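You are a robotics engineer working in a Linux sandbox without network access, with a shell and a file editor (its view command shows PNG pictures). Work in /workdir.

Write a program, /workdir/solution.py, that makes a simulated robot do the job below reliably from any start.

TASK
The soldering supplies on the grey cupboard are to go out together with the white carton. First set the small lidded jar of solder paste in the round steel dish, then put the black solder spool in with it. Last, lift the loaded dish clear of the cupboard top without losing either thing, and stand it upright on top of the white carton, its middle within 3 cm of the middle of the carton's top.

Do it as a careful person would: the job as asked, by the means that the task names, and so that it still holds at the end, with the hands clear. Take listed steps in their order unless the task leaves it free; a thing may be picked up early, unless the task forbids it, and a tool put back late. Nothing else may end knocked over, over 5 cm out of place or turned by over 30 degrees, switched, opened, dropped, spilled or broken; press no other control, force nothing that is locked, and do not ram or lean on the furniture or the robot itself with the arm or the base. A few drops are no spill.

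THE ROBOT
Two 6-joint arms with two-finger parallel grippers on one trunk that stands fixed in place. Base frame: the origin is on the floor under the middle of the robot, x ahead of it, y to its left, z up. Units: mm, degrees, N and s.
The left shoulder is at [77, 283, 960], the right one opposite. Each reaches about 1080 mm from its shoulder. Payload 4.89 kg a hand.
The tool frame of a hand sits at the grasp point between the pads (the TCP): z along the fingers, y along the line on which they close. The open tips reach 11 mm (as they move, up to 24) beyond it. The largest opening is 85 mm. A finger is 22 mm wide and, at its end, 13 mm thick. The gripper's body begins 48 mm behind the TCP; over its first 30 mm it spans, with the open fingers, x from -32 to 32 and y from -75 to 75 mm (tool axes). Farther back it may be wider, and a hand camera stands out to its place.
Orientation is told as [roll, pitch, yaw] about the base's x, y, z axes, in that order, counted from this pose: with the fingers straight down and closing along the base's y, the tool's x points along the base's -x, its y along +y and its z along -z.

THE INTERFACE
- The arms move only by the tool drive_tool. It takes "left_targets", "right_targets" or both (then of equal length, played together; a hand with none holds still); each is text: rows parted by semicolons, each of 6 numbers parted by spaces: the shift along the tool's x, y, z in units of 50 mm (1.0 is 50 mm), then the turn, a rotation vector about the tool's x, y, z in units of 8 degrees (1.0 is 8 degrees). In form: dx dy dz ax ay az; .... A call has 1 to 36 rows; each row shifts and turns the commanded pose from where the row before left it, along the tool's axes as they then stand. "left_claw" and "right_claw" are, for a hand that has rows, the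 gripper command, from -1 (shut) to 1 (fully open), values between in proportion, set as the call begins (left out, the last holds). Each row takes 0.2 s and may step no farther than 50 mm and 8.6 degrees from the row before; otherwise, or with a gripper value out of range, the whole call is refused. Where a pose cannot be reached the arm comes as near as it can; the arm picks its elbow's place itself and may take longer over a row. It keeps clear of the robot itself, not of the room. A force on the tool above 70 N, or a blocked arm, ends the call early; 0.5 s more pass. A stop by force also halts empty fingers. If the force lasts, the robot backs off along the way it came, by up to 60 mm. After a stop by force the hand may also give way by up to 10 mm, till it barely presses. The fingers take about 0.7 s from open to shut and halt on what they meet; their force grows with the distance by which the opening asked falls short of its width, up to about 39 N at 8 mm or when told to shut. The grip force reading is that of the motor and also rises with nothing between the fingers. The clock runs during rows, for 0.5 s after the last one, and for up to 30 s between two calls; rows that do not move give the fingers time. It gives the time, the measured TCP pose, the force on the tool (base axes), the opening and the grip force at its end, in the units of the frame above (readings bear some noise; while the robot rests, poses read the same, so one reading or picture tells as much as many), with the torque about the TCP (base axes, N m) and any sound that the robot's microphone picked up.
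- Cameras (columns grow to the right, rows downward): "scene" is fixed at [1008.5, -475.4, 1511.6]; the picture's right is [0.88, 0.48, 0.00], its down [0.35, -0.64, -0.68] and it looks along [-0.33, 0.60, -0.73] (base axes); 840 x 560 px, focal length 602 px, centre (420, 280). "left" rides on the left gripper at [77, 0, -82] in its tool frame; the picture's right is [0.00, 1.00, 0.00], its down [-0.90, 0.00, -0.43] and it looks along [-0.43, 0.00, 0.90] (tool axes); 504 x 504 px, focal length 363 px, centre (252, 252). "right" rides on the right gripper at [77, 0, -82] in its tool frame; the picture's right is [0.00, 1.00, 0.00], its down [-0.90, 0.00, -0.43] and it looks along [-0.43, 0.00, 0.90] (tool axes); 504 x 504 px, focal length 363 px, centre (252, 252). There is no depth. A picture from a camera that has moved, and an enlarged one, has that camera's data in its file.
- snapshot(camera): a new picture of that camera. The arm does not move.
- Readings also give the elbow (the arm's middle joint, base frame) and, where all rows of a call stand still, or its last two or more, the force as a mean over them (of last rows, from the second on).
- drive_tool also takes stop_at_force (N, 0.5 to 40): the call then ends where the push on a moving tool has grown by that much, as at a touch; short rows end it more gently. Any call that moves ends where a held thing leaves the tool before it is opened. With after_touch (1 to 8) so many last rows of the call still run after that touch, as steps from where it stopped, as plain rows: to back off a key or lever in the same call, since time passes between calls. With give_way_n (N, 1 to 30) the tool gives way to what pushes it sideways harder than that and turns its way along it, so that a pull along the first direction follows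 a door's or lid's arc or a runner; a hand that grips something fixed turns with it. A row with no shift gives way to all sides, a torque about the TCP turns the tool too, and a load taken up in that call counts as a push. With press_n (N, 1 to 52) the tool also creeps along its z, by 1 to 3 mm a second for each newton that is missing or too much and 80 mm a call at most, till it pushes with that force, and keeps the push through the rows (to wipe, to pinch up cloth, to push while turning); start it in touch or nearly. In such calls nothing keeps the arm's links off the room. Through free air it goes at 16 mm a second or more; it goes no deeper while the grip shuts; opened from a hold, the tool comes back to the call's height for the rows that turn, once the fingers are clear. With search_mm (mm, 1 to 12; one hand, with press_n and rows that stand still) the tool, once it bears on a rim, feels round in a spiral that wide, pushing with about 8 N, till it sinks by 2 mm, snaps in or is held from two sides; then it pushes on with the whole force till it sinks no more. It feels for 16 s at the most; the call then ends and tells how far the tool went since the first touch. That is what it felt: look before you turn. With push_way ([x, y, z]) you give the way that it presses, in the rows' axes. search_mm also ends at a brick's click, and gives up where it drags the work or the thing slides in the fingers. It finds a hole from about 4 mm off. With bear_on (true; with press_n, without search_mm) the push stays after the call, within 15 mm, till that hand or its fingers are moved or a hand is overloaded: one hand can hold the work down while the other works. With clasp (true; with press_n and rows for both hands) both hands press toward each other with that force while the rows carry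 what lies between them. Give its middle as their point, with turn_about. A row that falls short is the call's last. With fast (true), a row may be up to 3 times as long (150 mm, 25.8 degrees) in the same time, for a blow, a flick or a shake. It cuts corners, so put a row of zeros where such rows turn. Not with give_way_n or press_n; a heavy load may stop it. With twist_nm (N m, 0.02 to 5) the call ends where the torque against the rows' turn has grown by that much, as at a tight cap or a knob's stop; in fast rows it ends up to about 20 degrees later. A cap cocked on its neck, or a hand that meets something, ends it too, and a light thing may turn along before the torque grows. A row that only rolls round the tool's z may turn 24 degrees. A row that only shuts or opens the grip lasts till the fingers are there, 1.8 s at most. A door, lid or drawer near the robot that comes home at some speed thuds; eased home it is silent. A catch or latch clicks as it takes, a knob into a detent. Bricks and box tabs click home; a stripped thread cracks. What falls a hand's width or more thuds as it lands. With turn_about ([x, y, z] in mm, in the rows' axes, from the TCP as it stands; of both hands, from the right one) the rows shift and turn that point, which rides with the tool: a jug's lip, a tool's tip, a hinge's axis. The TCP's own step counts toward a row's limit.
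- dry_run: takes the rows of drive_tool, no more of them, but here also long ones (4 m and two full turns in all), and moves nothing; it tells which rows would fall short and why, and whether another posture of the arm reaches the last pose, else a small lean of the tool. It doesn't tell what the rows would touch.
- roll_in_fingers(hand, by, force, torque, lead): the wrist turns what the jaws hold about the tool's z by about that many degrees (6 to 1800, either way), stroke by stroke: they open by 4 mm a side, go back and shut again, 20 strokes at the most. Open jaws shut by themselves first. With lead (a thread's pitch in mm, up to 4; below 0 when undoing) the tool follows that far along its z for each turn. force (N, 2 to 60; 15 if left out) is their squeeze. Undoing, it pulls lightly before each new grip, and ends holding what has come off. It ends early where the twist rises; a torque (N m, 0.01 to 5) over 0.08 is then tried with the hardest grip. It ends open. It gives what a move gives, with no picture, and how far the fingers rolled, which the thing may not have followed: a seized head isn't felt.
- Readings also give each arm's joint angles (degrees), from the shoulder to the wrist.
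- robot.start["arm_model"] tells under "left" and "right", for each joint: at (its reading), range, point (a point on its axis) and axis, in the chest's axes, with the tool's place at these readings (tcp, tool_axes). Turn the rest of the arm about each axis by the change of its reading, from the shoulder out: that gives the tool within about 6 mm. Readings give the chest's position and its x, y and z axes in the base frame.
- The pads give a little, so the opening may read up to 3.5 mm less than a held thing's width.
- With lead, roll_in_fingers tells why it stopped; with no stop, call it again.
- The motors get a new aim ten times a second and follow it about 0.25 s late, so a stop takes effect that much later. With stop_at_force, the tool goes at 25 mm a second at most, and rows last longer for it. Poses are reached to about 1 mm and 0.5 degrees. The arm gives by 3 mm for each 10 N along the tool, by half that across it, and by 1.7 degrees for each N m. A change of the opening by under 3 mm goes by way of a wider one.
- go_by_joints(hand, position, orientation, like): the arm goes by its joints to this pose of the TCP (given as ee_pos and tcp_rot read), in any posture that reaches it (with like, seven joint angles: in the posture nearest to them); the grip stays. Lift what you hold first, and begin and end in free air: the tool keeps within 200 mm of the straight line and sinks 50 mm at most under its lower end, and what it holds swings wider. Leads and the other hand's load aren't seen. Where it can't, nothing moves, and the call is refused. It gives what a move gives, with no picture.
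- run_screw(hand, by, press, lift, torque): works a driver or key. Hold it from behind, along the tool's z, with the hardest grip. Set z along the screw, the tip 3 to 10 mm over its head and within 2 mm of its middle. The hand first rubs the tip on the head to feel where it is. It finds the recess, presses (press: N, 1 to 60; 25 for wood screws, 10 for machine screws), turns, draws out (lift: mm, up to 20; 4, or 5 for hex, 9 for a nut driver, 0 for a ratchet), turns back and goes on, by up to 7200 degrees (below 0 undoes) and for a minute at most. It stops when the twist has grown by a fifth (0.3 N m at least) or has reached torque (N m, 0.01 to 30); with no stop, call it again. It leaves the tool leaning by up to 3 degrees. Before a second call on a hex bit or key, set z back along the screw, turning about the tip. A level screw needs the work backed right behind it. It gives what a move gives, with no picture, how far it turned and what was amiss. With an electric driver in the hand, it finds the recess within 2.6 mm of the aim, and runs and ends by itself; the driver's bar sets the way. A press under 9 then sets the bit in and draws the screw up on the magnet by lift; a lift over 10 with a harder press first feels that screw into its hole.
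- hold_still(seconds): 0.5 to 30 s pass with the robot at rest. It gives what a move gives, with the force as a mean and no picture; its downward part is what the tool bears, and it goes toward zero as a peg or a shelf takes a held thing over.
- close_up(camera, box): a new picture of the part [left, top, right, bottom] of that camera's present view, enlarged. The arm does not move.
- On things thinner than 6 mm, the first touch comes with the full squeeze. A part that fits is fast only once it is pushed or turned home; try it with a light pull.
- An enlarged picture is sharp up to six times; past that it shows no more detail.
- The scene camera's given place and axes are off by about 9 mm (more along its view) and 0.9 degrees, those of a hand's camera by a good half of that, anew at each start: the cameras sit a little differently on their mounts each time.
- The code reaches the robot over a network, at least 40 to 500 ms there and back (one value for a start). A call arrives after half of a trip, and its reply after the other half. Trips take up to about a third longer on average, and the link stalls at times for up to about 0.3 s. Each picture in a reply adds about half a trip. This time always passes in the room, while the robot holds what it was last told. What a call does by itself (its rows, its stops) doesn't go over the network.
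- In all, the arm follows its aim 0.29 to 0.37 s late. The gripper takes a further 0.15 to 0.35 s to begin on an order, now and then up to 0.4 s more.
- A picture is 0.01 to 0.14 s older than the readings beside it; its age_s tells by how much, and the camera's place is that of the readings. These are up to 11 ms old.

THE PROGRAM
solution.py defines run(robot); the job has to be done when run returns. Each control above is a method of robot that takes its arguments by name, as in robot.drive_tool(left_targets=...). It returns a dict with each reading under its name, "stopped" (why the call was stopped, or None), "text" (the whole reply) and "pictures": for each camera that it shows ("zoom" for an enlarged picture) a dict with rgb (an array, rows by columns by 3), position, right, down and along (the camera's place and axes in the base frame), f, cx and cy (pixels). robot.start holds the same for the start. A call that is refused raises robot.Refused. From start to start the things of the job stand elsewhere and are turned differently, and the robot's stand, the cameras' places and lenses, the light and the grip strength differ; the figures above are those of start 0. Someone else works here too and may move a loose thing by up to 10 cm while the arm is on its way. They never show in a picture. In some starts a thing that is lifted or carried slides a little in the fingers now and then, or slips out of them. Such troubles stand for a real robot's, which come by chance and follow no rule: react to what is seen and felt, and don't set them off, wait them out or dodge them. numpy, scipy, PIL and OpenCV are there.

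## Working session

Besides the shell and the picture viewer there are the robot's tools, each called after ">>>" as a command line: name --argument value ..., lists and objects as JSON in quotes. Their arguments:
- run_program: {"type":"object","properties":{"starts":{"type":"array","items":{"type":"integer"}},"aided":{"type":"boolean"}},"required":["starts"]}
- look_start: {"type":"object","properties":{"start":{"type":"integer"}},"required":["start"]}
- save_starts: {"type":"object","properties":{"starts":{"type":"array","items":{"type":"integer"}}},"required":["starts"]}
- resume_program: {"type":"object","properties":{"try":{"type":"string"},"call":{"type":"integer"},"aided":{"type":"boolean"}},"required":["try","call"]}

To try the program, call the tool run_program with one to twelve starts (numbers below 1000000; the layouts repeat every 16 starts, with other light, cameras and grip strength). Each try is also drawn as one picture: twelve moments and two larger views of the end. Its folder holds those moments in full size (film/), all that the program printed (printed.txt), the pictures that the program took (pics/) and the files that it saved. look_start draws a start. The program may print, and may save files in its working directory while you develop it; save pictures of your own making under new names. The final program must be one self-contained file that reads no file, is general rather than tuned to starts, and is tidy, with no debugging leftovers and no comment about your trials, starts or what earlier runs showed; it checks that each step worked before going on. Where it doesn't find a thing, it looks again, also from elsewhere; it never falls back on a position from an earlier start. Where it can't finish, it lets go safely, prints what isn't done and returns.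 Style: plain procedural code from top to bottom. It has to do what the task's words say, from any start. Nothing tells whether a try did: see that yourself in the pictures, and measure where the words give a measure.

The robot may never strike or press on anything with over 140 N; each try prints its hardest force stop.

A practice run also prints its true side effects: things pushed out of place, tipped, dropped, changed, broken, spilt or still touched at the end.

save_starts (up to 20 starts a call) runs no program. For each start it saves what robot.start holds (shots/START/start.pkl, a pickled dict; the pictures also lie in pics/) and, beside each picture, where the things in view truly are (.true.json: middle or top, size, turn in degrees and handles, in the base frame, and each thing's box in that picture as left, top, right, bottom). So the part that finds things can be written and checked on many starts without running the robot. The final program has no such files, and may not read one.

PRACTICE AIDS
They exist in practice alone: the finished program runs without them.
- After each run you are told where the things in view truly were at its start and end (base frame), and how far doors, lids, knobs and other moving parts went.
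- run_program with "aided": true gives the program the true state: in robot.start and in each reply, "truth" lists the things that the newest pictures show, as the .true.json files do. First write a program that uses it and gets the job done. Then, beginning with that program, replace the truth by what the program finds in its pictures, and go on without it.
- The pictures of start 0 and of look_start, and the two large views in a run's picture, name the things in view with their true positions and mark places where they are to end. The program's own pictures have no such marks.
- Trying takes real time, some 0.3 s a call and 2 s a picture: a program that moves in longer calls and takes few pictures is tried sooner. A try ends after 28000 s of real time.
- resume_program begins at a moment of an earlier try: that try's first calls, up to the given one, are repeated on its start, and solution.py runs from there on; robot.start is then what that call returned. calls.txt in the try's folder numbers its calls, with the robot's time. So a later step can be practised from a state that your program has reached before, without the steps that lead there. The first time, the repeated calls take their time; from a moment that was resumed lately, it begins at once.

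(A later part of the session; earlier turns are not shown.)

>>> run_program --starts '[99,119,131,137,139,140,141,142,136,138,128,129]' --aided true

```text
start 99: the program ran to its end; ended at 177 s after 131 calls; force stops 0; side effects: none; picture: runs/024_start99/film.png
truly, at the start (base frame, mm): solder paste jar middle [920.0, 150.0, 814.0], turned -90.0 degrees; steel dish middle [805.0, 62.0, 818.0], turned 11.0 degrees; solder spool middle [962.0, 214.0, 815.0], turned 57.0 degrees; sealed carton of phone screens middle [830.0, -140.0, 830.0], turned -90.0 degrees; blue keypad phone middle [830.0, -310.0, 806.0], turned -90.0 degrees; flat battery middle [850.0, 260.0, 802.0], turned -94.0 degrees; new battery middle [850.0, 350.0, 802.0], turned -84.0 degrees; lid middle [920.0, 150.0, 825.0], turned -90.0 degrees; sim trays drawer middle [1069.0, 254.0, 1026.0], slid to 0.0 (shut 0.0, open 113.0); screws drawer middle [1069.0, 343.0, 1026.0], slid to 0.0 (shut 0.0, open 113.0); speakers drawer middle [1069.0, 165.0, 1026.0], slid to -0.0 (shut 0.0, open 113.0); ports drawer middle [1069.0, 254.0, 974.0], slid to 0.0 (shut 0.0, open 113.0); wiping cloth middle [994.0, -273.0, 803.0]
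truly, at the end (base frame, mm): solder paste jar middle [806.0, -136.0, 878.0], turned -109.0 degrees; steel dish middle [830.0, -139.0, 878.0], turned 12.0 degrees; solder spool middle [839.0, -146.0, 879.0], turned 8.0 degrees; sealed carton of phone screens middle [830.0, -140.0, 830.0], turned -90.0 degrees
truly, parts that move: sim trays drawer slides from 0 (shut) to 113 (open) mm: 0 at the start, 0 to 0 on the way, 0 at the end; screws drawer slides from 0 (shut) to 113 (open) mm: 0 at the start, 0 to 0 on the way, 0 at the end; speakers drawer slides from 0 (shut) to 113 (open) mm: -0 at the start, -0 to -0 on the way, -0 at the end; ports drawer slides from 0 (shut) to 113 (open) mm: 0 at the start, 0 to 0 on the way, 0 at the end; buzzers drawer slides from 0 (shut) to 113 (open) mm: 0 at the start, 0 to 0 on the way, 0 at the end; shields drawer slides from 0 (shut) to 113 (open) mm: -0 at the start, -0 to -0 on the way, -0 at the end; flex strips drawer slides from 0 (shut) to 113 (open) mm: 0 at the start, 0 to 0 on the way, 0 at the end; sockets drawer slides from 0 (shut) to 113 (open) mm: -0 at the start, -0 to -0 on the way, -0 at the end
The jar and the spool are in the dish, and the dish stands on the middle of the carton.

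start 119: the program ran to its end; ended at 151 s after 106 calls; force stops 0; side effects: none; picture: runs/024_start119/film.png
truly, at the start (base frame, mm): solder paste jar middle [920.0, 100.0, 814.0], turned -90.0 degrees; steel dish middle [823.0, -4.0, 818.0], turned 78.0 degrees; solder spool middle [844.0, 118.0, 815.0], turned -5.0 degrees; sealed carton of phone screens middle [830.0, -190.0, 830.0], turned -90.0 degrees; flat battery middle [850.0, 210.0, 802.0], turned -94.0 degrees
truly, at the end (base frame, mm): solder paste jar middle [807.0, -185.0, 878.0], turned -89.0 degrees; steel dish middle [832.0, -188.0, 878.0], turned 79.0 degrees; solder spool middle [844.0, -192.0, 879.0], turned -3.0 degrees; sealed carton of phone screens middle [830.0, -190.0, 830.0], turned -90.0 degrees
truly, parts that move: buzzers drawer slides from 0 (shut) to 113 (open) mm: 0 at the start, 0 to 0 on the way, 0 at the end; shields drawer slides from 0 (shut) to 113 (open) mm: -0 at the start, -0 to -0 on the way, -0 at the end; speakers drawer slides from 0 (shut) to 113 (open) mm: -0 at the start, -0 to -0 on the way, -0 at the end; flex strips drawer slides from 0 (shut) to 113 (open) mm: 0 at the start, 0 to 0 on the way, 0 at the end; sockets drawer slides from 0 (shut) to 113 (open) mm: -0 at the start, -0 to -0 on the way, -0 at the end; antennas drawer slides from 0 (shut) to 113 (open) mm: -0 at the start, -0 to -0 on the way, -0 at the end; picks drawer slides from 0 (shut) to 113 (open) mm: 0 at the start, 0 to 0 on the way, 0 at the end; sim trays drawer slides from 0 (shut) to 113 (open) mm: 0 at the start, 0 to 0 on the way, 0 at the end
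The jar and the spool are in the dish, and the dish stands on the middle of the carton.

start 131: the program ran to its end; ended at 187 s after 139 calls; force stops 0; side effects: none; picture: runs/024_start131/film.png
truly, at the start (base frame, mm): solder paste jar middle [920.0, 150.0, 814.0], turned -90.0 degrees; steel dish middle [805.0, 62.0, 818.0], turned 11.0 degrees; solder spool middle [962.0, 214.0, 815.0], turned 57.0 degrees; sealed carton of phone screens middle [830.0, -140.0, 830.0], turned -90.0 degrees; blue keypad phone middle [830.0, -310.0, 806.0], turned -90.0 degrees
truly, at the end (base frame, mm): solder paste jar middle [806.0, -139.0, 878.0], turned -90.0 degrees; steel dish middle [831.0, -140.0, 878.0], turned 22.0 degrees; solder spool middle [843.0, -140.0, 879.0], turned 16.0 degrees; sealed carton of phone screens middle [830.0, -140.0, 830.0], turned -90.0 degrees
truly, parts that move: buzzers drawer slides from 0 (shut) to 113 (open) mm: 0 at the start, 0 to 0 on the way, 0 at the end; shields drawer slides from 0 (shut) to 113 (open) mm: -0 at the start, -0 to -0 on the way, -0 at the end; speakers drawer slides from 0 (shut) to 113 (open) mm: -0 at the start, -0 to -0 on the way, -0 at the end; flex strips drawer slides from 0 (shut) to 113 (open) mm: 0 at the start, 0 to 0 on the way, 0 at the end; sockets drawer slides from 0 (shut) to 113 (open) mm: -0 at the start, -0 to -0 on the way, -0 at the end; antennas drawer slides from 0 (shut) to 113 (open) mm: -0 at the start, -0 to -0 on the way, -0 at the end; picks drawer slides from 0 (shut) to 113 (open) mm: 0 at the start, 0 to 0 on the way, 0 at the end; sim trays drawer slides from 0 (shut) to 113 (open) mm: 0 at the start, 0 to 0 on the way, 0 at the end
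The jar and the spool are in the dish, and the dish stands on the middle of the carton.

start 137: the program ran to its end; ended at 227 s after 135 calls; force stops 0; side effects: none; picture: runs/024_start137/film.png
truly, at the start (base frame, mm): solder paste jar middle [920.0, 150.0, 814.0], turned -90.0 degrees; steel dish middle [836.0, 36.0, 818.0], turned 10.0 degrees; solder spool middle [773.0, 382.0, 815.0], turned -93.0 degrees; sealed carton of phone screens middle [830.0, -140.0, 830.0], turned -90.0 degrees; new battery middle [850.0, 350.0, 802.0], turned -84.0 degrees; flat battery middle [850.0, 260.0, 802.0], turned -94.0 degrees; blue keypad phone middle [830.0, -310.0, 806.0], turned -90.0 degrees
truly, at the end (base frame, mm): solder paste jar middle [807.0, -146.0, 878.0], turned -62.0 degrees; steel dish middle [831.0, -140.0, 878.0], turned 38.0 degrees; solder spool middle [842.0, -140.0, 879.0], turned -72.0 degrees; sealed carton of phone screens middle [830.0, -140.0, 830.0], turned -90.0 degrees
truly, parts that move: buzzers drawer slides from 0 (shut) to 113 (open) mm: 0 at the start, 0 to 0 on the way, 0 at the end; shields drawer slides from 0 (shut) to 113 (open) mm: -0 at the start, -0 to -0 on the way, -0 at the end; speakers drawer slides from 0 (shut) to 113 (open) mm: -0 at the start, -0 to -0 on the way, -0 at the end; flex strips drawer slides from 0 (shut) to 113 (open) mm: 0 at the start, 0 to 0 on the way, 0 at the end; sockets drawer slides from 0 (shut) to 113 (open) mm: -0 at the start, -0 to -0 on the way, -0 at the end; antennas drawer slides from 0 (shut) to 113 (open) mm: -0 at the start, -0 to -0 on the way, -0 at the end; picks drawer slides from 0 (shut) to 113 (open) mm: 0 at the start, 0 to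 0 on the way, 0 at the end; sim trays drawer slides from 0 (shut) to 113 (open) mm: 0 at the start, 0 to 0 on the way, 0 at the end
The jar and the spool are in the dish, and the dish stands on the middle of the carton.

start 139: the program ran to its end; ended at 225 s after 138 calls; force stops 0; side effects: none; picture: runs/024_start139/film.png
truly, at the start (base frame, mm): solder paste jar middle [620.0, 150.0, 814.0], turned -90.0 degrees; steel dish middle [512.0, 41.0, 818.0], turned 91.0 degrees; solder spool middle [673.0, 209.0, 815.0], turned -90.0 degrees; sealed carton of phone screens middle [500.0, -150.0, 830.0], turned 91.0 degrees; blue keypad phone middle [530.0, -310.0, 806.0], turned -90.0 degrees; wiping cloth middle [694.0, -273.0, 803.0]; battery charger middle [690.0, -60.0, 813.0], turned -90.0 degrees; flat battery middle [550.0, 260.0, 802.0], turned -94.0 degrees; speakers drawer middle [769.0, 165.0, 1026.0], slid to -0.0 (shut 0.0, open 113.0); sim trays drawer middle [769.0, 254.0, 1026.0], slid to 0.0 (shut 0.0, open 113.0); lid middle [620.0, 150.0, 825.0], turned -90.0 degrees; battery charger plug middle [843.0, -120.0, 930.0], turned -90.0 degrees; flex strips drawer middle [769.0, 165.0, 974.0], slid to 0.0 (shut 0.0, open 113.0); buzzers drawer middle [769.0, 76.0, 1026.0], slid to 0.0 (shut 0.0, open 113.0); ports drawer middle [769.0, 254.0, 974.0], slid to 0.0 (shut 0.0, open 113.0); new battery middle [550.0, 350.0, 802.0], turned -84.0 degrees
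truly, at the end (base frame, mm): solder paste jar middle [470.0, -143.0, 878.0], turned -121.0 degrees; steel dish middle [495.0, -148.0, 878.0], turned 91.0 degrees; solder spool middle [507.0, -153.0, 879.0], turned -102.0 degrees; sealed carton of phone screens middle [500.0, -150.0, 830.0], turned 91.0 degrees; lid middle [470.0, -143.0, 889.0], turned -121.0 degrees; blue keypad phone middle [530.0, -310.0, 806.0], turned -90.0 degrees; flat battery middle [550.0, 260.0, 802.0], turned -94.0 degrees; new battery middle [550.0, 350.0, 802.0], turned -84.0 degrees; sim trays drawer middle [769.0, 254.0, 1026.0], slid to 0.0 (shut 0.0, open 113.0); speakers drawer middle [769.0, 165.0, 1026.0], slid to -0.0 (shut 0.0, open 113.0); ports drawer middle [769.0, 254.0, 974.0], slid to 0.0 (shut 0.0, open 113.0); screws drawer middle [769.0, 343.0, 1026.0], slid to 0.0 (shut 0.0, open 113.0); wiping cloth middle [694.0, -273.0, 803.0]; flex strips drawer middle [769.0, 165.0, 974.0], slid to 0.0 (shut 0.0, open 113.0)
truly, parts that move: speakers drawer slides from 0 (shut) to 113 (open) mm: -0 at the start, -0 to -0 on the way, -0 at the end; sim trays drawer slides from 0 (shut) to 113 (open) mm: 0 at the start, 0 to 0 on the way, 0 at the end; flex strips drawer slides from 0 (shut) to 113 (open) mm: 0 at the start, 0 to 0 on the way, 0 at the end; buzzers drawer slides from 0 (shut) to 113 (open) mm: 0 at the start, 0 to 0 on the way, 0 at the end; ports drawer slides from 0 (shut) to 113 (open) mm: 0 at the start, 0 to 0 on the way, 0 at the end; screws drawer slides from 0 (shut) to 113 (open) mm: 0 at the start, 0 to 0 on the way, 0 at the end; shields drawer slides from 0 (shut) to 113 (open) mm: -0 at the start, -0 to -0 on the way, -0 at the end; sockets drawer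 slides from 0 (shut) to 113 (open) mm: -0 at the start, -0 to -0 on the way, -0 at the end
The jar and the spool are in the dish, and the dish stands on the middle of the carton.

start 140: the program ran to its end; ended at 156 s after 106 calls; force stops 0; side effects: none; picture: runs/024_start140/film.png
truly, at the start (base frame, mm): solder paste jar middle [920.0, 100.0, 814.0], turned -90.0 degrees; steel dish middle [799.0, 3.0, 818.0], turned 96.0 degrees; solder spool middle [925.0, 24.0, 815.0], turned 50.0 degrees; sealed carton of phone screens middle [830.0, -190.0, 830.0], turned -90.0 degrees; new battery middle [850.0, 300.0, 802.0], turned -84.0 degrees; flat battery middle [850.0, 210.0, 802.0], turned -94.0 degrees; blue keypad phone middle [830.0, -360.0, 806.0], turned -90.0 degrees; lid middle [920.0, 100.0, 825.0], turned -90.0 degrees; screws drawer middle [1069.0, 293.0, 1026.0], slid to 0.0 (shut 0.0, open 113.0)
truly, at the end (base frame, mm): solder paste jar middle [807.0, -186.0, 878.0], turned -97.0 degrees; steel dish middle [830.0, -189.0, 878.0], turned 97.0 degrees; solder spool middle [844.0, -193.0, 879.0], turned 3.0 degrees; sealed carton of phone screens middle [830.0, -190.0, 830.0], turned -90.0 degrees
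truly, parts that move: screws drawer slides from 0 (shut) to 113 (open) mm: 0 at the start, 0 to 0 on the way, 0 at the end; buzzers drawer slides from 0 (shut) to 113 (open) mm: 0 at the start, 0 to 0 on the way, 0 at the end; shields drawer slides from 0 (shut) to 113 (open) mm: -0 at the start, -0 to -0 on the way, -0 at the end; speakers drawer slides from 0 (shut) to 113 (open) mm: -0 at the start, -0 to -0 on the way, -0 at the end; flex strips drawer slides from 0 (shut) to 113 (open) mm: 0 at the start, 0 to 0 on the way, 0 at the end; sockets drawer slides from 0 (shut) to 113 (open) mm: -0 at the start, -0 to -0 on the way, -0 at the end; antennas drawer slides from 0 (shut) to 113 (open) mm: -0 at the start, -0 to -0 on the way, -0 at the end; picks drawer slides from 0 (shut) to 113 (open) mm: 0 at the start, 0 to 0 on the way, 0 at the end
The jar and the spool are in the dish, and the dish stands on the middle of the carton.

start 141: the program ran to its end; ended at 293 s after 202 calls; force stops 0; side effects: none; picture: runs/024_start141/film.png
truly, at the start (base frame, mm): solder paste jar middle [970.0, 100.0, 814.0], turned -90.0 degrees; steel dish middle [899.0, -25.0, 818.0], turned -91.0 degrees; solder spool middle [1004.0, 27.0, 815.0], turned 140.0 degrees; sealed carton of phone screens middle [857.0, -202.0, 830.0], turned 100.0 degrees; blue keypad phone middle [880.0, -360.0, 806.0], turned -90.0 degrees; flat battery middle [900.0, 210.0, 802.0], turned -94.0 degrees; new battery middle [900.0, 300.0, 802.0], turned -84.0 degrees
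truly, at the end (base frame, mm): solder paste jar middle [833.0, -203.0, 878.0], turned -94.0 degrees; steel dish middle [859.0, -202.0, 878.0], turned -88.0 degrees; solder spool middle [864.0, -214.0, 878.0], turned -103.0 degrees; sealed carton of phone screens middle [857.0, -202.0, 830.0], turned 100.0 degrees
truly, parts that move: buzzers drawer slides from 0 (shut) to 113 (open) mm: 0 at the start, 0 to 0 on the way, 0 at the end; shields drawer slides from 0 (shut) to 113 (open) mm: -0 at the start, -0 to -0 on the way, -0 at the end; speakers drawer slides from 0 (shut) to 113 (open) mm: -0 at the start, -0 to -0 on the way, -0 at the end; flex strips drawer slides from 0 (shut) to 113 (open) mm: 0 at the start, 0 to 0 on the way, 0 at the end; sockets drawer slides from 0 (shut) to 113 (open) mm: -0 at the start, -0 to -0 on the way, -0 at the end; picks drawer slides from 0 (shut) to 113 (open) mm: 0 at the start, 0 to 0 on the way, 0 at the end; sim trays drawer slides from 0 (shut) to 113 (open) mm: 0 at the start, 0 to 0 on the way, 0 at the end; ports drawer slides from 0 (shut) to 113 (open) mm: 0 at the start, 0 to 0 on the way, 0 at the end
The jar and the spool are in the dish, and the dish stands on the middle of the carton.

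start 142: the program ran to its end; ended at 241 s after 173 calls; force stops 0; side effects: none; picture: runs/024_start142/film.png
truly, at the start (base frame, mm): solder paste jar middle [920.0, 150.0, 814.0], turned -90.0 degrees; steel dish middle [822.0, 141.0, 818.0], turned 78.0 degrees; solder spool middle [937.0, 285.0, 815.0], turned -7.0 degrees; sealed carton of phone screens middle [829.0, -173.0, 830.0], turned 90.0 degrees
truly, at the end (base frame, mm): solder paste jar middle [807.0, -161.0, 878.0], turned -84.0 degrees; steel dish middle [828.0, -176.0, 878.0], turned 85.0 degrees; solder spool middle [844.0, -168.0, 878.0], turned -94.0 degrees; sealed carton of phone screens middle [829.0, -173.0, 830.0], turned 90.0 degrees
truly, parts that move: buzzers drawer slides from 0 (shut) to 113 (open) mm: 0 at the start, 0 to 0 on the way, 0 at the end; shields drawer slides from 0 (shut) to 113 (open) mm: -0 at the start, -0 to -0 on the way, -0 at the end; speakers drawer slides from 0 (shut) to 113 (open) mm: -0 at the start, -0 to -0 on the way, -0 at the end; flex strips drawer slides from 0 (shut) to 113 (open) mm: 0 at the start, 0 to 0 on the way, 0 at the end; sockets drawer slides from 0 (shut) to 113 (open) mm: -0 at the start, -0 to -0 on the way, -0 at the end; antennas drawer slides from 0 (shut) to 113 (open) mm: -0 at the start, -0 to -0 on the way, -0 at the end; picks drawer slides from 0 (shut) to 113 (open) mm: 0 at the start, 0 to 0 on the way, 0 at the end; sim trays drawer slides from 0 (shut) to 113 (open) mm: 0 at the start, 0 to 0 on the way, 0 at the end
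The jar and the spool are in the dish, and the dish stands on the middle of the carton.

start 136: the program ran to its end; ended at 215 s after 147 calls; force stops 0; side effects: none; picture: runs/024_start136/film.png
truly, at the start (base frame, mm): solder paste jar middle [920.0, 200.0, 814.0], turned -90.0 degrees; steel dish middle [850.0, 100.0, 818.0], turned -90.0 degrees; solder spool middle [947.0, 121.0, 815.0], turned 91.0 degrees; sealed carton of phone screens middle [815.0, -94.0, 830.0], turned -72.0 degrees
truly, at the end (base frame, mm): solder paste jar middle [792.0, -89.0, 878.0], turned -104.0 degrees; steel dish middle [816.0, -95.0, 878.0], turned -94.0 degrees; solder spool middle [827.0, -99.0, 878.0], turned -2.0 degrees; sealed carton of phone screens middle [815.0, -94.0, 830.0], turned -72.0 degrees
truly, parts that move: buzzers drawer slides from 0 (shut) to 113 (open) mm: 0 at the start, 0 to 0 on the way, 0 at the end; shields drawer slides from 0 (shut) to 113 (open) mm: -0 at the start, -0 to -0 on the way, -0 at the end; speakers drawer slides from 0 (shut) to 113 (open) mm: -0 at the start, -0 to -0 on the way, -0 at the end; flex strips drawer slides from 0 (shut) to 113 (open) mm: 0 at the start, 0 to 0 on the way, 0 at the end; sockets drawer slides from 0 (shut) to 113 (open) mm: -0 at the start, -0 to -0 on the way, -0 at the end; antennas drawer slides from 0 (shut) to 113 (open) mm: -0 at the start, -0 to -0 on the way, -0 at the end; picks drawer slides from 0 (shut) to 113 (open) mm: 0 at the start, 0 to 0 on the way, 0 at the end; sim trays drawer slides from 0 (shut) to 113 (open) mm: 0 at the start, 0 to 0 on the way, 0 at the end
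The jar and the spool are in the dish, and the dish stands on the middle of the carton.

start 138: the program ran to its end; ended at 210 s after 133 calls; force stops 0; side effects: none; picture: runs/024_start138/film.png
truly, at the start (base frame, mm): solder paste jar middle [920.0, 150.0, 814.0], turned -90.0 degrees; steel dish middle [823.0, 29.0, 818.0], turned 86.0 degrees; solder spool middle [928.0, 226.0, 815.0], turned -126.0 degrees; sealed carton of phone screens middle [830.0, -140.0, 830.0], turned -90.0 degrees; blue keypad phone middle [830.0, -310.0, 806.0], turned -90.0 degrees; flat battery middle [850.0, 260.0, 802.0], turned -94.0 degrees; new battery middle [850.0, 350.0, 802.0], turned -84.0 degrees
truly, at the end (base frame, mm): solder paste jar middle [810.0, -136.0, 878.0], turned -110.0 degrees; steel dish middle [832.0, -140.0, 878.0], turned 88.0 degrees; solder spool middle [846.0, -147.0, 879.0], turned -3.0 degrees; sealed carton of phone screens middle [830.0, -140.0, 830.0], turned -90.0 degrees
truly, parts that move: buzzers drawer slides from 0 (shut) to 113 (open) mm: 0 at the start, 0 to 0 on the way, 0 at the end; shields drawer slides from 0 (shut) to 113 (open) mm: -0 at the start, -0 to -0 on the way, -0 at the end; speakers drawer slides from 0 (shut) to 113 (open) mm: -0 at the start, -0 to -0 on the way, -0 at the end; flex strips drawer slides from 0 (shut) to 113 (open) mm: 0 at the start, 0 to 0 on the way, 0 at the end; sockets drawer slides from 0 (shut) to 113 (open) mm: -0 at the start, -0 to -0 on the way, -0 at the end; antennas drawer slides from 0 (shut) to 113 (open) mm: -0 at the start, -0 to -0 on the way, -0 at the end; picks drawer slides from 0 (shut) to 113 (open) mm: 0 at the start, 0 to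 0 on the way, 0 at the end; lenses drawer slides from 0 (shut) to 113 (open) mm: -0 at the start, -0 to -0 on the way, -0 at the end
The jar and the spool are in the dish, and the dish stands on the middle of the carton.

start 128: the program ran to its end; ended at 174 s after 115 calls; force stops 0; side effects: none; picture: runs/024_start128/film.png
truly, at the start (base frame, mm): solder paste jar middle [920.0, 150.0, 814.0], turned -90.0 degrees; steel dish middle [834.0, 44.0, 818.0], turned 55.0 degrees; solder spool middle [844.0, 171.0, 815.0], turned -29.0 degrees; sealed carton of phone screens middle [830.0, -140.0, 830.0], turned -90.0 degrees; blue keypad phone middle [830.0, -310.0, 806.0], turned -90.0 degrees; flat battery middle [850.0, 260.0, 802.0], turned -94.0 degrees
truly, at the end (base frame, mm): solder paste jar middle [805.0, -136.0, 878.0], turned -90.0 degrees; steel dish middle [829.0, -141.0, 878.0], turned 54.0 degrees; solder spool middle [843.0, -145.0, 879.0], turned 0.0 degrees; sealed carton of phone screens middle [830.0, -140.0, 830.0], turned -90.0 degrees
truly, parts that move: buzzers drawer slides from 0 (shut) to 113 (open) mm: 0 at the start, 0 to 0 on the way, 0 at the end; shields drawer slides from 0 (shut) to 113 (open) mm: -0 at the start, -0 to -0 on the way, -0 at the end; speakers drawer slides from 0 (shut) to 113 (open) mm: -0 at the start, -0 to -0 on the way, -0 at the end; flex strips drawer slides from 0 (shut) to 113 (open) mm: 0 at the start, 0 to 0 on the way, 0 at the end; sockets drawer slides from 0 (shut) to 113 (open) mm: -0 at the start, -0 to -0 on the way, -0 at the end; antennas drawer slides from 0 (shut) to 113 (open) mm: -0 at the start, -0 to -0 on the way, -0 at the end; picks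 drawer slides from 0 (shut) to 113 (open) mm: 0 at the start, 0 to 0 on the way, 0 at the end; sim trays drawer slides from 0 (shut) to 113 (open) mm: 0 at the start, 0 to 0 on the way, 0 at the end
The jar and the spool are in the dish, and the dish stands on the middle of the carton.

start 129: the program ran to its end; ended at 161 s after 105 calls; force stops 0; side effects: none; picture: runs/024_start129/film.png
truly, at the start (base frame, mm): solder paste jar middle [920.0, 100.0, 814.0], turned -90.0 degrees; steel dish middle [850.0, 0.0, 818.0], turned -90.0 degrees; solder spool middle [796.0, 101.0, 815.0], turned 60.0 degrees; sealed carton of phone screens middle [830.0, -190.0, 830.0], turned -90.0 degrees; blue keypad phone middle [830.0, -360.0, 806.0], turned -90.0 degrees; flat battery middle [850.0, 210.0, 802.0], turned -94.0 degrees
truly, at the end (base frame, mm): solder paste jar middle [807.0, -184.0, 878.0], turned -90.0 degrees; steel dish middle [830.0, -189.0, 878.0], turned -92.0 degrees; solder spool middle [845.0, -193.0, 879.0], turned 1.0 degrees; sealed carton of phone screens middle [830.0, -190.0, 830.0], turned -90.0 degrees
truly, parts that move: buzzers drawer slides from 0 (shut) to 113 (open) mm: 0 at the start, 0 to 0 on the way, 0 at the end; shields drawer slides from 0 (shut) to 113 (open) mm: -0 at the start, -0 to -0 on the way, -0 at the end; speakers drawer slides from 0 (shut) to 113 (open) mm: -0 at the start, -0 to -0 on the way, -0 at the end; flex strips drawer slides from 0 (shut) to 113 (open) mm: 0 at the start, 0 to 0 on the way, 0 at the end; sockets drawer slides from 0 (shut) to 113 (open) mm: -0 at the start, -0 to -0 on the way, -0 at the end; antennas drawer slides from 0 (shut) to 113 (open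) mm: -0 at the start, -0 to -0 on the way, -0 at the end; picks drawer slides from 0 (shut) to 113 (open) mm: 0 at the start, 0 to 0 on the way, 0 at the end; sim trays drawer slides from 0 (shut) to 113 (open) mm: 0 at the start, 0 to 0 on the way, 0 at the end
The jar and the spool are in the dish, and the dish stands on the middle of the carton.
```

```bash
cd /workdir && python3 dev/sm.py 024; cat dev/x3.py
```

```text
== 024

# experiment: lose the thing once at an awkward place, to see how it lands
_travel = travel; _lost = []
def travel(job, hand, goal, balls, room, step):
    if job["holding"] and not _lost:
        kind = job["holding"][1]
        seed = int(abs(job["robot"].start["left_ft_force"][0]) * 10 + abs(job["robot"].start["right_ft_force"][1]) * 100 + job["robot"].start["left_ee_pos"][0])
        rng = np.random.default_rng(seed)
        if kind == LOSE:
            th = job["things"]; start = job["aim"][hand].copy()
            poses = between(start, goal, 2)
            held = turned(th[kind]["base"] - start[:3], -start[3]) * [1, 1, 0]
            at = poses[:, :3] + turned(held, poses[:, 3])
            if kind == "spool":
                d = np.linalg.norm((at - th["dish"]["base"])[:, :2], axis=1); want = rng.uniform(30, 62)
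            else:
                d = (abs(turned(at - th["carton"]["base"], -th["carton"]["turn"])[:, :2]) - CARTON_HALF).max(1); want = rng.uniform(-5, 42)
            if (d < want).any():
                i = np.argmax(d < want); _lost.append(1)
                move(job, hand, poses[i], step)
                _say("LOSE", kind, want)
                set_opening(job, hand, GRIPPED_WIDTH[kind] + 12); drive(job, hand, np.tile(job["aim"][hand], (4, 1)))
                move(job, hand, raised(job["aim"][hand], 30), 12); set_opening(job, hand, 0)
                return False
    return _travel(job, hand, goal, balls, room, step)Traceback (most recent call last):
  File "/workdir/dev/sm.py", line 5, in <module>
    L=open(f'/workdir/runs/{run}/trace.txt').read().split('\n')
      ~~~~^^^^^^^^^^^^^^^^^^^^^^^^^^^^^^^^^^
FileNotFoundError: [Errno 2] No such file or directory: '/workdir/runs/024/trace.txt'
```

View /workdir/runs/024_start141/film.png

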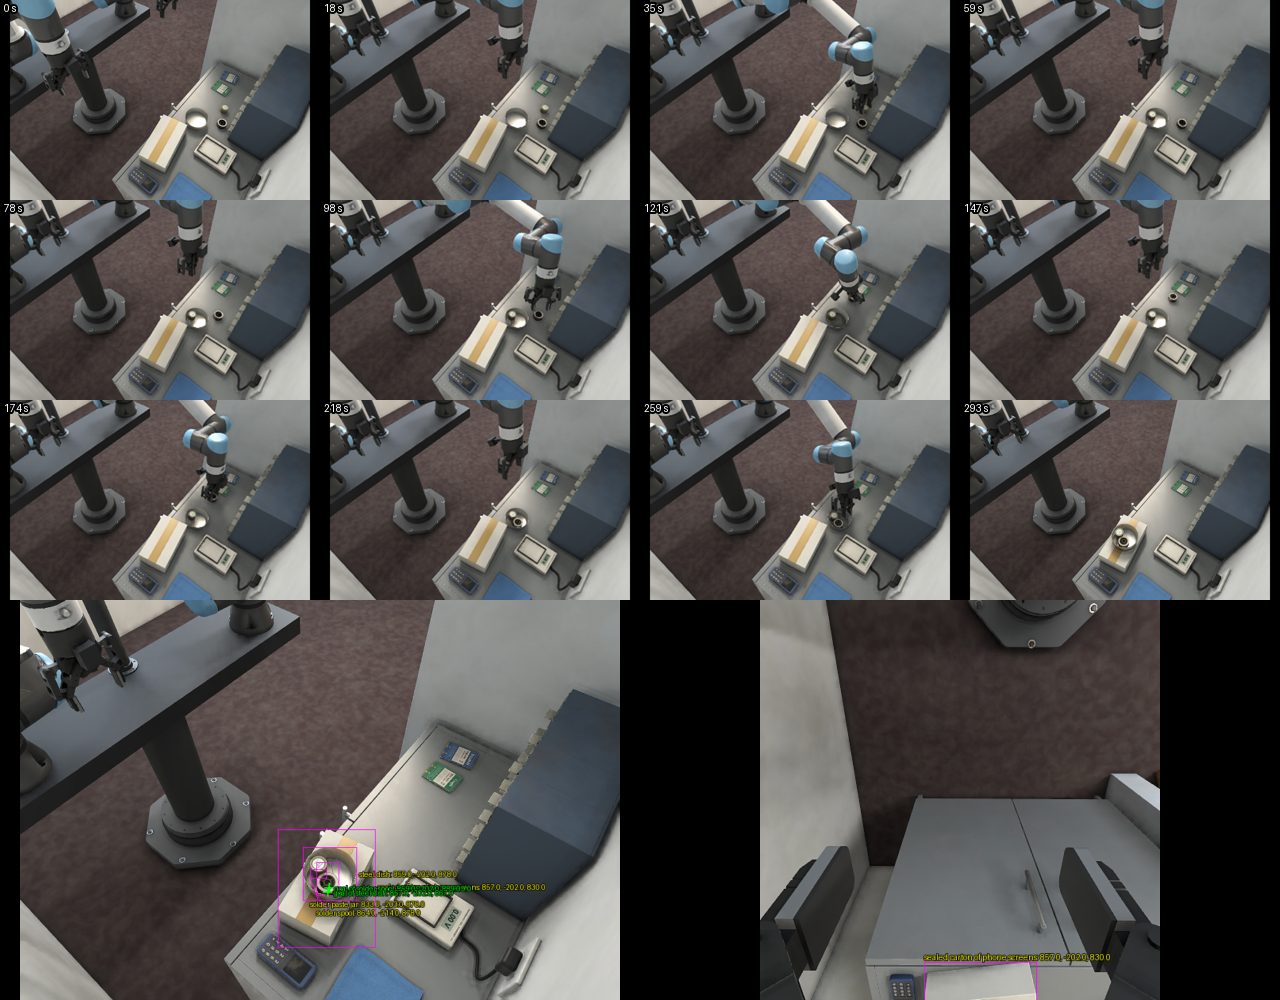

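```bash
cd /workdir && python3 dev/sm.py $(cd runs; ls -d 024_*); cat dev/t19.py | head -60
```

```text
== 024_start119
[1v] jar+ down(l p-10 y-10 z804) [1v] spool+ down(l p0 y0 z804) [1v] dish+ down(l p-20 y0 z860) [1v]
== 024_start128
[1v] jar+ down(l p-10 y-10 z804) [1v] spool-FAIL@75.0 [1v] spool+ down(l p0 y-20 z804) [1v] dish+ down(l p-10 y0 z860) [1v]
== 024_start129
[1v] jar+ down(l p-10 y-10 z804) [1v] spool+ down(l p-10 y60 z804) [1v] dish+ down(l p-20 y0 z860) [1v]
== 024_start131
[2v] jar+ down(l p-10 y0 z804) [3v] drag [1v] spool-FAIL@102.8 [1v] spool+ down(l p0 y60 z804) [1v] dish+ down(l p-10 y10 z860) [1v]
== 024_start136
[1v] jar+ down(l p-10 y0 z804) [1v] spool-FAIL@71.5 [1v] spool+ down(l p-20 y-20 z800) [1v] spool+ down(l p0 y-30 z804) [1v] dish+ down(l p-10 y0 z860) [1v]
== 024_start137
[2v] jar+ down(l p-10 y-10 z805) [2v] spool+ down(l p-40 y60 z800) [1v] spool+ down(l p-10 y-20 z804) [1v] dish+ down(l p-10 y-20 z860) [1v]
== 024_start138
[1v] jar+ down(l p-10 y10 z804) [2v] spool+ down(l p-20 y30 z800) [1v] spool+ down(l p0 y-80 z804) [1v] dish+ down(l p-10 y0 z860) [1v]
== 024_start139
[1v] jar+ down(l p-10 y20 z804) [1v] drag [1v] spool-FAIL@115.6 [2v] spool+ down(r p-20 y-30 z804) [1v] dish+ down(r p0 y-30 z860) [1v]
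== 024_start140
[1v] jar+ down(l p-10 y0 z804) [1v] spool+ down(r p-20 y50 z804) [1v] dish+ down(r p-10 y10 z860) [1v]
== 024_start141
[1v] jar+ down(l p-20 y-10 z804) [1v] drag [1v] spool+ down(l p-20 y-50 z800) [1v] spool+ down(l p-10 y-40 z800) [1v] spool+ down(l p-20 y-10 z804) [1v] dish+ STOP@236.1: the held thing left the too PUTAWAY@241.8 [1v] dish+ down(l p-30 y-20 z860) [1v]
== 024_start142
[2v] jar+ down(l p-10 y-10 z805) [2v] spool+ down(l p-30 y40 z800) [1v] spool+ STOP@122.2: the held thing left the too PUTAWAY@127.3 [1v] spool+ down(l p0 y20 z803) [1v] dish+ PUTAWAY@192.2 [1v] dish+ down(r p0 y-20 z860) [1v]
== 024_start99
[3v] jar+ down(l p-10 y10 z804) [3v] drag [1v] spool+ down(l p-20 y40 z804) [1v] dish+ down(l p-10 y0 z860) [1v]
import sys,pickle,glob,numpy as np
sys.path.insert(0,'dev'); from clean import *
rows=[]
for f in sorted(glob.glob('runs/01[5-9]*/log.pkl')+glob.glob('runs/021*/log.pkl')):
    D=pickle.load(open(f,'rb'))
    for p in D['log']:
        if p['call']!='snapshot' or 'truth' not in p or p['opening']<80: continue
        T={t['name']:t for t in p['truth']}; h=p['args']['camera']
        if 'steel dish' not in T or h not in D['mount']: continue
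        d=np.array(T['steel dish']['centre'])-[0,0,18]
        v=make_view(p['pictures'][h],D['mount'][h],p['opening'])
        ray=d-v['origin']
        if -ray[2]/np.linalg.norm(ray)<0.85: continue
        P=lattice(np.arange(-44,45,2),np.arange(-44,45,2),[20]); P=P[np.hypot(P[:,0],P[:,1])<42]
        L=sample(v,d+P); W=sample(v,d+P,'warmth')
        if not np.isfinite(L).all(): continue
        ring=d+35*UP+68*heading(np.arange(0,360,10.))
        ref=np.nanmedian(v['light']); wref=np.nanmedian(v['warmth'])
        ins=lambda n: n in T and np.hypot(*(np.array(T[n]['centre'])-d)[:2])<40 and T[n]['centre'][2]-d[2]<40
        hi=np.percentile(L,75)
        rows.append((f.split('/')[1],p['time'],ins('solder paste jar'),ins('solder spool'),T.get('solder spool',{}).get('tilt'),4*(L<ref-0.7).sum(),4*(L<hi-0.8).sum(),4*((L<hi-0.7)&(W<np.median(W)+0.12)).sum(),4*(W>np.median(W)+0.25).sum()))
for j,s in ((0,0),(1,0),(1,1)):
    A=np.array([r[5:] for r in rows if r[2]==j and r[3]==s]); print('jar',j,'spool',s,len(A)); print(np.percentile(A,[0,5,50,95,100],axis=0).T)
for r in rows:
    if r[3] and r[4]>5: print(r)
```

```bash
cd /workdir && for p in "128 60 85" "131 88 112" "136 58 80" "139 100 128"; do set -- $p; echo "== $1"; awk -v a=$2 -v b=$3 '$1+0>=a && $1+0<=b' runs/024_start$1/trace.txt | grep -v spot_round | cut -c1-230; done
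```

```text
== 128
 61.4    drive left [807.4, 71.2, 1050.7] [0.1, 0.1, 0.2] F [0.2, 0.1, -0.4] open 85.1 
 64.1    TRUTH ('jar', [805.0, 49.0, 818.0], -92.0, 0) ('dish', [829.0, 44.0, 818.0], 52.0, 0) ('spool', [844.0, 171.0, 815.0], -29.0, 0) ('screens', [830.0, -140.0, 830.0], -90.0, 0)
 64.1 go_and_look [865.0 70.0 820.0] 340 0 -> (left .) 
 64.1 find_carton  -> {carton [829.6 -141.0 800.0] 89.82} 
 64.1 identify carton -> {carton [829.6 -141.0 800.0] 89.82} 
 64.1 measure_round dish [825.0 41.0 800.0] -> ([828.5 43.9 799.9] 0.93) 
 64.1 identify dish -> {dish [828.5 43.9 799.9] 0.00} 
 64.1 measure_round jar [805.0 48.3 804.0] -> ([805.1 48.5 804.0] 1.00) 
 64.1 identify jar -> {jar [805.1 48.5 804.0] 0.00} 
 64.1 measure_round spool [850.0 173.0 800.0] -> ([850.4 172.9 800.0] 1.00) 
 64.1 identify spool -> {spool [850.4 172.9 800.0] 197.00 True} 
 64.1 survey  -> () (2s)
 64.1 plan_move spool dish_spots -> (5.27 {left 0 0 [5.5 0.0 -29.7] 53.50 0.41 -20.00} [846.3 47.0 803.9 10.0 0.0]) (3s)
 64.1    drive left [807.5, 71.3, 1050.7] [0.1, 0.1, 0.2] F [0.0, 0.2, -0.2] open 53.2 
 75.0    TRUTH ('jar', [805.0, 49.0, 818.0], -92.0, 0) ('dish', [829.0, 44.0, 818.0], 52.0, 0) ('spool', [911.0, 163.0, 815.0], -23.0, 0) ('screens', [830.0, -140.0, 830.0], -90.0, 0)
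 75.0 measure_round spool [850.4 172.9 800.0] -> ([851.1 176.5 800.1] 0.31) 
 75.0 still_there spool -> None 
 75.0 take_hold spool -> False 
 78.3    drive left [807.0, 70.0, 1049.8] [0.0, 0.0, 0.2] F [-0.5, -0.4, -0.8] open 85.4 
 81.0    TRUTH ('jar', [805.0, 49.0, 818.0], -92.0, 0) ('dish', [829.0, 44.0, 818.0], 52.0, 0) ('spool', [911.0, 163.0, 815.0], -23.0, 0) ('screens', [830.0, -140.0, 830.0], -90.0, 0)
 81.0 go_and_look [865.0 70.0 820.0] 340 0 -> (left .) 
 81.0 find_carton  -> {carton [829.3 -141.0 800.0] 89.62} 
 81.0 identify carton -> {carton [829.3 -141.0 800.0] 89.62} 
 81.0 measure_round dish [825.0 41.0 800.0] -> ([828.5 44.0 799.9] 0.92) 
 81.0 identify dish -> {dish [828.5 44.0 799.9] 0.00} 
 81.0 measure_round jar [805.0 48.3 804.0] -> ([805.1 48.6 804.0] 1.00) 
 81.0 identify jar -> {jar [805.1 48.6 804.0] 0.00} 
 81.0 measure_round spool [918.0 165.0 800.0] -> ([917.7 164.8 799.9] 1.00) 
 81.0 identify spool -> {spool [917.7 164.8 799.9] 200.00 True} 
 81.0 survey  -> () (2s)
 81.0 plan_move spool dish_spots -> (5.38 {left 0 0 [5.5 0.0 -29.7] 53.50 0.41 -20.00} [846.5 44.0 803.9 0.0 0.0]) (2s)
 81.0    drive left [807.0, 70.0, 1049.8] [0.0, 0.0, 0.2] F [0.4, -0.1, 0.3] open 53.3 
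== 131
 89.2 drag spool -> None 
 91.6    drive left [808.4, 73.4, 1046.9] [0.3, 0.1, -0.4] F [0.2, 0.1, 0.5] open 85.3 
 94.3    TRUTH ('jar', [773.0, 67.0, 818.0], -93.0, 0) ('dish', [798.0, 65.0, 818.0], 19.0, 0) ('spool', [922.0, 201.0, 815.0], 55.0, 0) ('screens', [830.0, -140.0, 830.0], -90.0, 0)
 94.3 go_and_look [865.0 74.0 820.0] 340 0 -> (left .) 
 94.3 find_carton  -> {carton [830.4 -140.8 800.0] 89.55} 
 94.3 identify carton -> {carton [830.4 -140.8 800.0] 89.55} 
 94.3 measure_round dish [796.0 61.0 800.0] -> ([798.3 64.6 799.8] 0.93) 
 94.3 identify dish -> {dish [798.3 64.6 799.8] 0.00} 
 94.3 measure_round jar [773.4 67.0 804.0] -> ([773.7 67.2 804.0] 1.00) 
 94.3 identify jar -> {jar [773.7 67.2 804.0] 0.00} 
 94.3 measure_round spool [922.0 208.0 800.0] -> ([922.1 208.3 800.1] 0.90) 
 94.3 identify spool -> {spool [922.1 208.3 800.1] 275.00 True} 
 94.3 survey  -> () 
 94.3 plan_move spool dish_spots -> (7.39 {left 0 -20 [5.1 0.0 -32.1] 53.50 0.36 40.00} [813.1 62.0 803.8 -10.0 -0.0]) (2s)
 94.3    drive left [808.4, 73.4, 1046.9] [0.3, 0.1, -0.4] F [0.4, 0.1, -1.2] open 53.2 
102.8    TRUTH ('jar', [773.0, 67.0, 818.0], -93.0, 0) ('dish', [798.0, 65.0, 818.0], 19.0, 0) ('spool', [877.0, 157.0, 815.0], 54.0, 0) ('screens', [830.0, -140.0, 830.0], -90.0, 0)
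102.8 measure_round spool [922.1 208.3 800.1] -> ([924.1 207.8 800.2] 0.41) 
102.8 still_there spool -> None 
102.8 take_hold spool -> False 
105.8    drive left [808.8, 74.0, 1047.6] [0.2, -0.1, -0.2] F [-0.3, 0.4, 0.5] open 85.1 
108.2    TRUTH ('jar', [773.0, 67.0, 818.0], -93.0, 0) ('dish', [798.0, 65.0, 818.0], 19.0, 0) ('spool', [877.0, 157.0, 815.0], 54.0, 0) ('screens', [830.0, -140.0, 830.0], -90.0, 0)
108.2 go_and_look [865.0 74.0 820.0] 340 0 -> (left .) 
108.2 find_carton  -> {carton [830.7 -140.8 800.0] 89.69} 
108.2 identify carton -> {carton [830.7 -140.8 800.0] 89.69} 
108.2 measure_round dish [797.0 61.0 800.0] -> ([798.3 64.7 799.9] 0.94) 
108.2 identify dish -> {dish [798.3 64.7 799.9] 0.00} 
108.2 measure_round jar [773.4 67.0 804.0] -> ([773.7 67.2 804.0] 1.00) 
108.2 identify jar -> {jar [773.7 67.2 804.0] 0.00} 
108.2 measure_round spool [877.0 164.0 800.0] -> ([876.8 164.2 800.1] 1.00) 
108.2 identify spool -> {spool [876.8 164.2 800.1] 276.00 True} 
108.2 survey  -> () (2s)
108.2 plan_move spool dish_spots -> (5.12 {left 0 0 [5.5 0.0 -29.7] 53.50 0.41 60.00} [815.2 70.9 803.9 20.0 0.0]) (3s)
108.2    drive left [808.8, 74.0, 1047.6] [0.2, -0.1, -0.2] F [0.0, -0.2, -0.6] open 53.2 
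== 136
 58.6    TRUTH ('jar', [820.0, 108.0, 818.0], -106.0, 0) ('dish', [844.0, 102.0, 818.0], -96.0, 0) ('spool', [947.0, 121.0, 815.0], 91.0, 0) ('screens', [815.0, -94.0, 830.0], -72.0, 0)
 58.6 go_and_look [864.0 124.0 820.0] 340 0 -> (left .) 
 58.6 find_carton  -> {carton [815.2 -95.4 800.0] 107.83} 
 58.6 identify carton -> {carton [815.2 -95.4 800.0] 107.83} 
 58.6 measure_round dish [843.0 98.0 800.0] -> ([844.7 101.5 800.1] 0.90) 
 58.6 identify dish -> {dish [844.7 101.5 800.1] 0.00} 
 58.6 measure_round jar [820.8 108.2 804.0] -> ([820.9 108.0 804.0] 1.00) 
 58.6 identify jar -> {jar [820.9 108.0 804.0] 0.00} 
 58.6 measure_round spool [943.0 125.0 800.0] -> ([943.0 125.6 800.2] 1.00) 
 58.6 identify spool -> {spool [943.0 125.6 800.2] 314.00 True} 
 58.6 survey  -> () (2s)
 58.6 plan_move spool dish_spots -> (inf None None) (2s)
 58.6 plan_move spool table_spots -> (8.77 {left 0 -20 [11.0 0.0 -32.1] 53.50 0.73 -10.00} [908.0 198.0 800.0 -60.0 2.3]) (4s)
 58.6 plan_drag spool -> (2.76 left [937.6 125.6 848.4 0.0 0.0 -30.0] [-15.4 42.3 0.0]) 
 58.6    drive left [807.9, 124.1, 1049.6] [-0.1, 0.1, -0.3] F [-0.2, -0.5, 0.6] open 53.4 
 71.5    TRUTH ('jar', [820.0, 108.0, 818.0], -106.0, 0) ('dish', [844.0, 102.0, 818.0], -96.0, 0) ('spool', [949.0, 178.0, 815.0], 95.0, 0) ('screens', [815.0, -94.0, 830.0], -72.0, 0)
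 71.5 measure_round spool [943.0 125.6 800.2] -> ([945.7 123.1 800.0] 0.33) 
 71.5 still_there spool -> None 
 71.5 take_hold spool -> False 
 74.2    drive left [808.4, 124.3, 1052.8] [0.0, 0.0, -0.2] F [-1.1, -0.1, 0.6] open 85.2 
 76.5    TRUTH ('jar', [820.0, 108.0, 818.0], -106.0, 0) ('dish', [844.0, 102.0, 818.0], -96.0, 0) ('spool', [951.0, 220.0, 815.0], 95.0, 0) ('screens', [815.0, -94.0, 830.0], -72.0, 0)
 76.5 go_and_look [864.0 124.0 820.0] 340 0 -> (left .) 
 76.5 find_carton  -> {carton [815.0 -95.2 800.0] 107.79} 
 76.5 identify carton -> {carton [815.0 -95.2 800.0] 107.79} 
 76.5 measure_round dish [843.0 98.0 800.0] -> ([844.7 101.8 800.2] 0.90) 
 76.5 identify dish -> {dish [844.7 101.8 800.2] 0.00} 
 76.5 measure_round jar [820.8 108.2 804.0] -> ([820.8 108.3 804.0] 1.00) 
 76.5 identify jar -> {jar [820.8 108.3 804.0] 0.00} 
 76.5 measure_round spool [948.0 225.0 800.0] -> ([947.4 224.5 800.2] 1.00) 
 76.5 identify spool -> {spool [947.4 224.5 800.2] 318.00 True} 
 76.5 survey  -> () (2s)
 76.5 plan_move spool dish_spots -> (inf None None) 
 76.5 plan_move spool table_spots -> (8.00 {left 0 -20 [11.0 0.0 -32.1] 53.50 0.73 -20.00} [828.0 230.0 800.0 -150.0 1.7]) (4s)
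 76.5 plan_drag spool -> (1.57 left [937.5 224.5 847.6 0.0 0.0 -40.0] [-44.3 7.8 0.0]) 
 76.5    drive left [808.4, 124.3, 1052.8] [0.0, 0.0, -0.2] F [0.1, 0.0, 0.3] open 53.2 
== 139
103.6    TRUTH ('jar', [486.0, 44.0, 818.0], -120.0, 0) ('dish', [511.0, 40.0, 818.0], 92.0, 0) ('spool', [632.0, 201.0, 815.0], -91.0, 0) ('screens', [500.0, -150.0, 830.0], 91.0, 0)
103.6 go_and_look [562.0 76.0 820.0] 340 0 -> (left .) 
103.6 find_carton  -> {carton [499.6 -150.7 800.0] 90.28} 
103.6 identify carton -> {carton [499.6 -150.7 800.0] 90.28} 
103.6 measure_round dish [513.0 44.0 800.0] -> ([511.3 40.2 799.8] 0.88) 
103.6 identify dish -> {dish [511.3 40.2 799.8] 0.00} 
103.6 measure_round jar [486.4 44.4 804.0] -> ([486.1 44.4 804.0] 1.00) 
103.6 identify jar -> {jar [486.1 44.4 804.0] 0.00} 
103.6 measure_round spool [636.0 197.0 800.0] -> ([636.2 197.1 800.0] 0.97) 
103.6 identify spool -> {spool [636.2 197.1 800.0] 136.00 True} 
103.6 survey  -> () (2s)
103.6 plan_move spool dish_spots -> (5.94 {left 0 -10 [7.9 0.0 -31.3] 53.50 0.41 -20.00} [525.6 32.0 803.8 -30.0 -0.0]) (4s)
103.6    drive left [509.0, 75.2, 1051.2] [0.2, 0.0, 0.1] F [0.7, 0.2, -0.3] open 52.9 
115.6    TRUTH ('jar', [486.0, 44.0, 818.0], -120.0, 0) ('dish', [511.0, 40.0, 818.0], 92.0, 0) ('spool', [627.0, 272.0, 815.0], -91.0, 0) ('screens', [500.0, -150.0, 830.0], 91.0, 0)
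115.6 measure_round spool [636.2 197.1 800.0] -> ([636.8 199.8 800.2] 0.37) 
115.6 still_there spool -> None 
115.6 take_hold spool -> False 
119.1    drive left [505.8, 76.2, 1049.3] [0.2, 0.0, 0.0] F [-0.3, -0.4, 0.3] open 85.5 
121.8    TRUTH ('jar', [486.0, 44.0, 818.0], -120.0, 0) ('dish', [511.0, 40.0, 818.0], 92.0, 0) ('spool', [627.0, 272.0, 815.0], -91.0, 0) ('screens', [500.0, -150.0, 830.0], 91.0, 0)
121.8 go_and_look [562.0 76.0 820.0] 340 0 -> (left .) 
121.8 find_carton  -> {carton [499.9 -150.7 800.0] 90.32} 
121.8 identify carton -> {carton [499.9 -150.7 800.0] 90.32} 
121.8 measure_round dish [513.0 44.0 800.0] -> ([511.5 40.4 799.9] 0.86) 
121.8 identify dish -> {dish [511.5 40.4 799.9] 0.00} 
121.8 measure_round jar [486.3 44.4 804.0] -> ([486.3 44.5 804.0] 1.00) 
121.8 identify jar -> {jar [486.3 44.5 804.0] 0.00} 
121.8 identify spool -> None 
```

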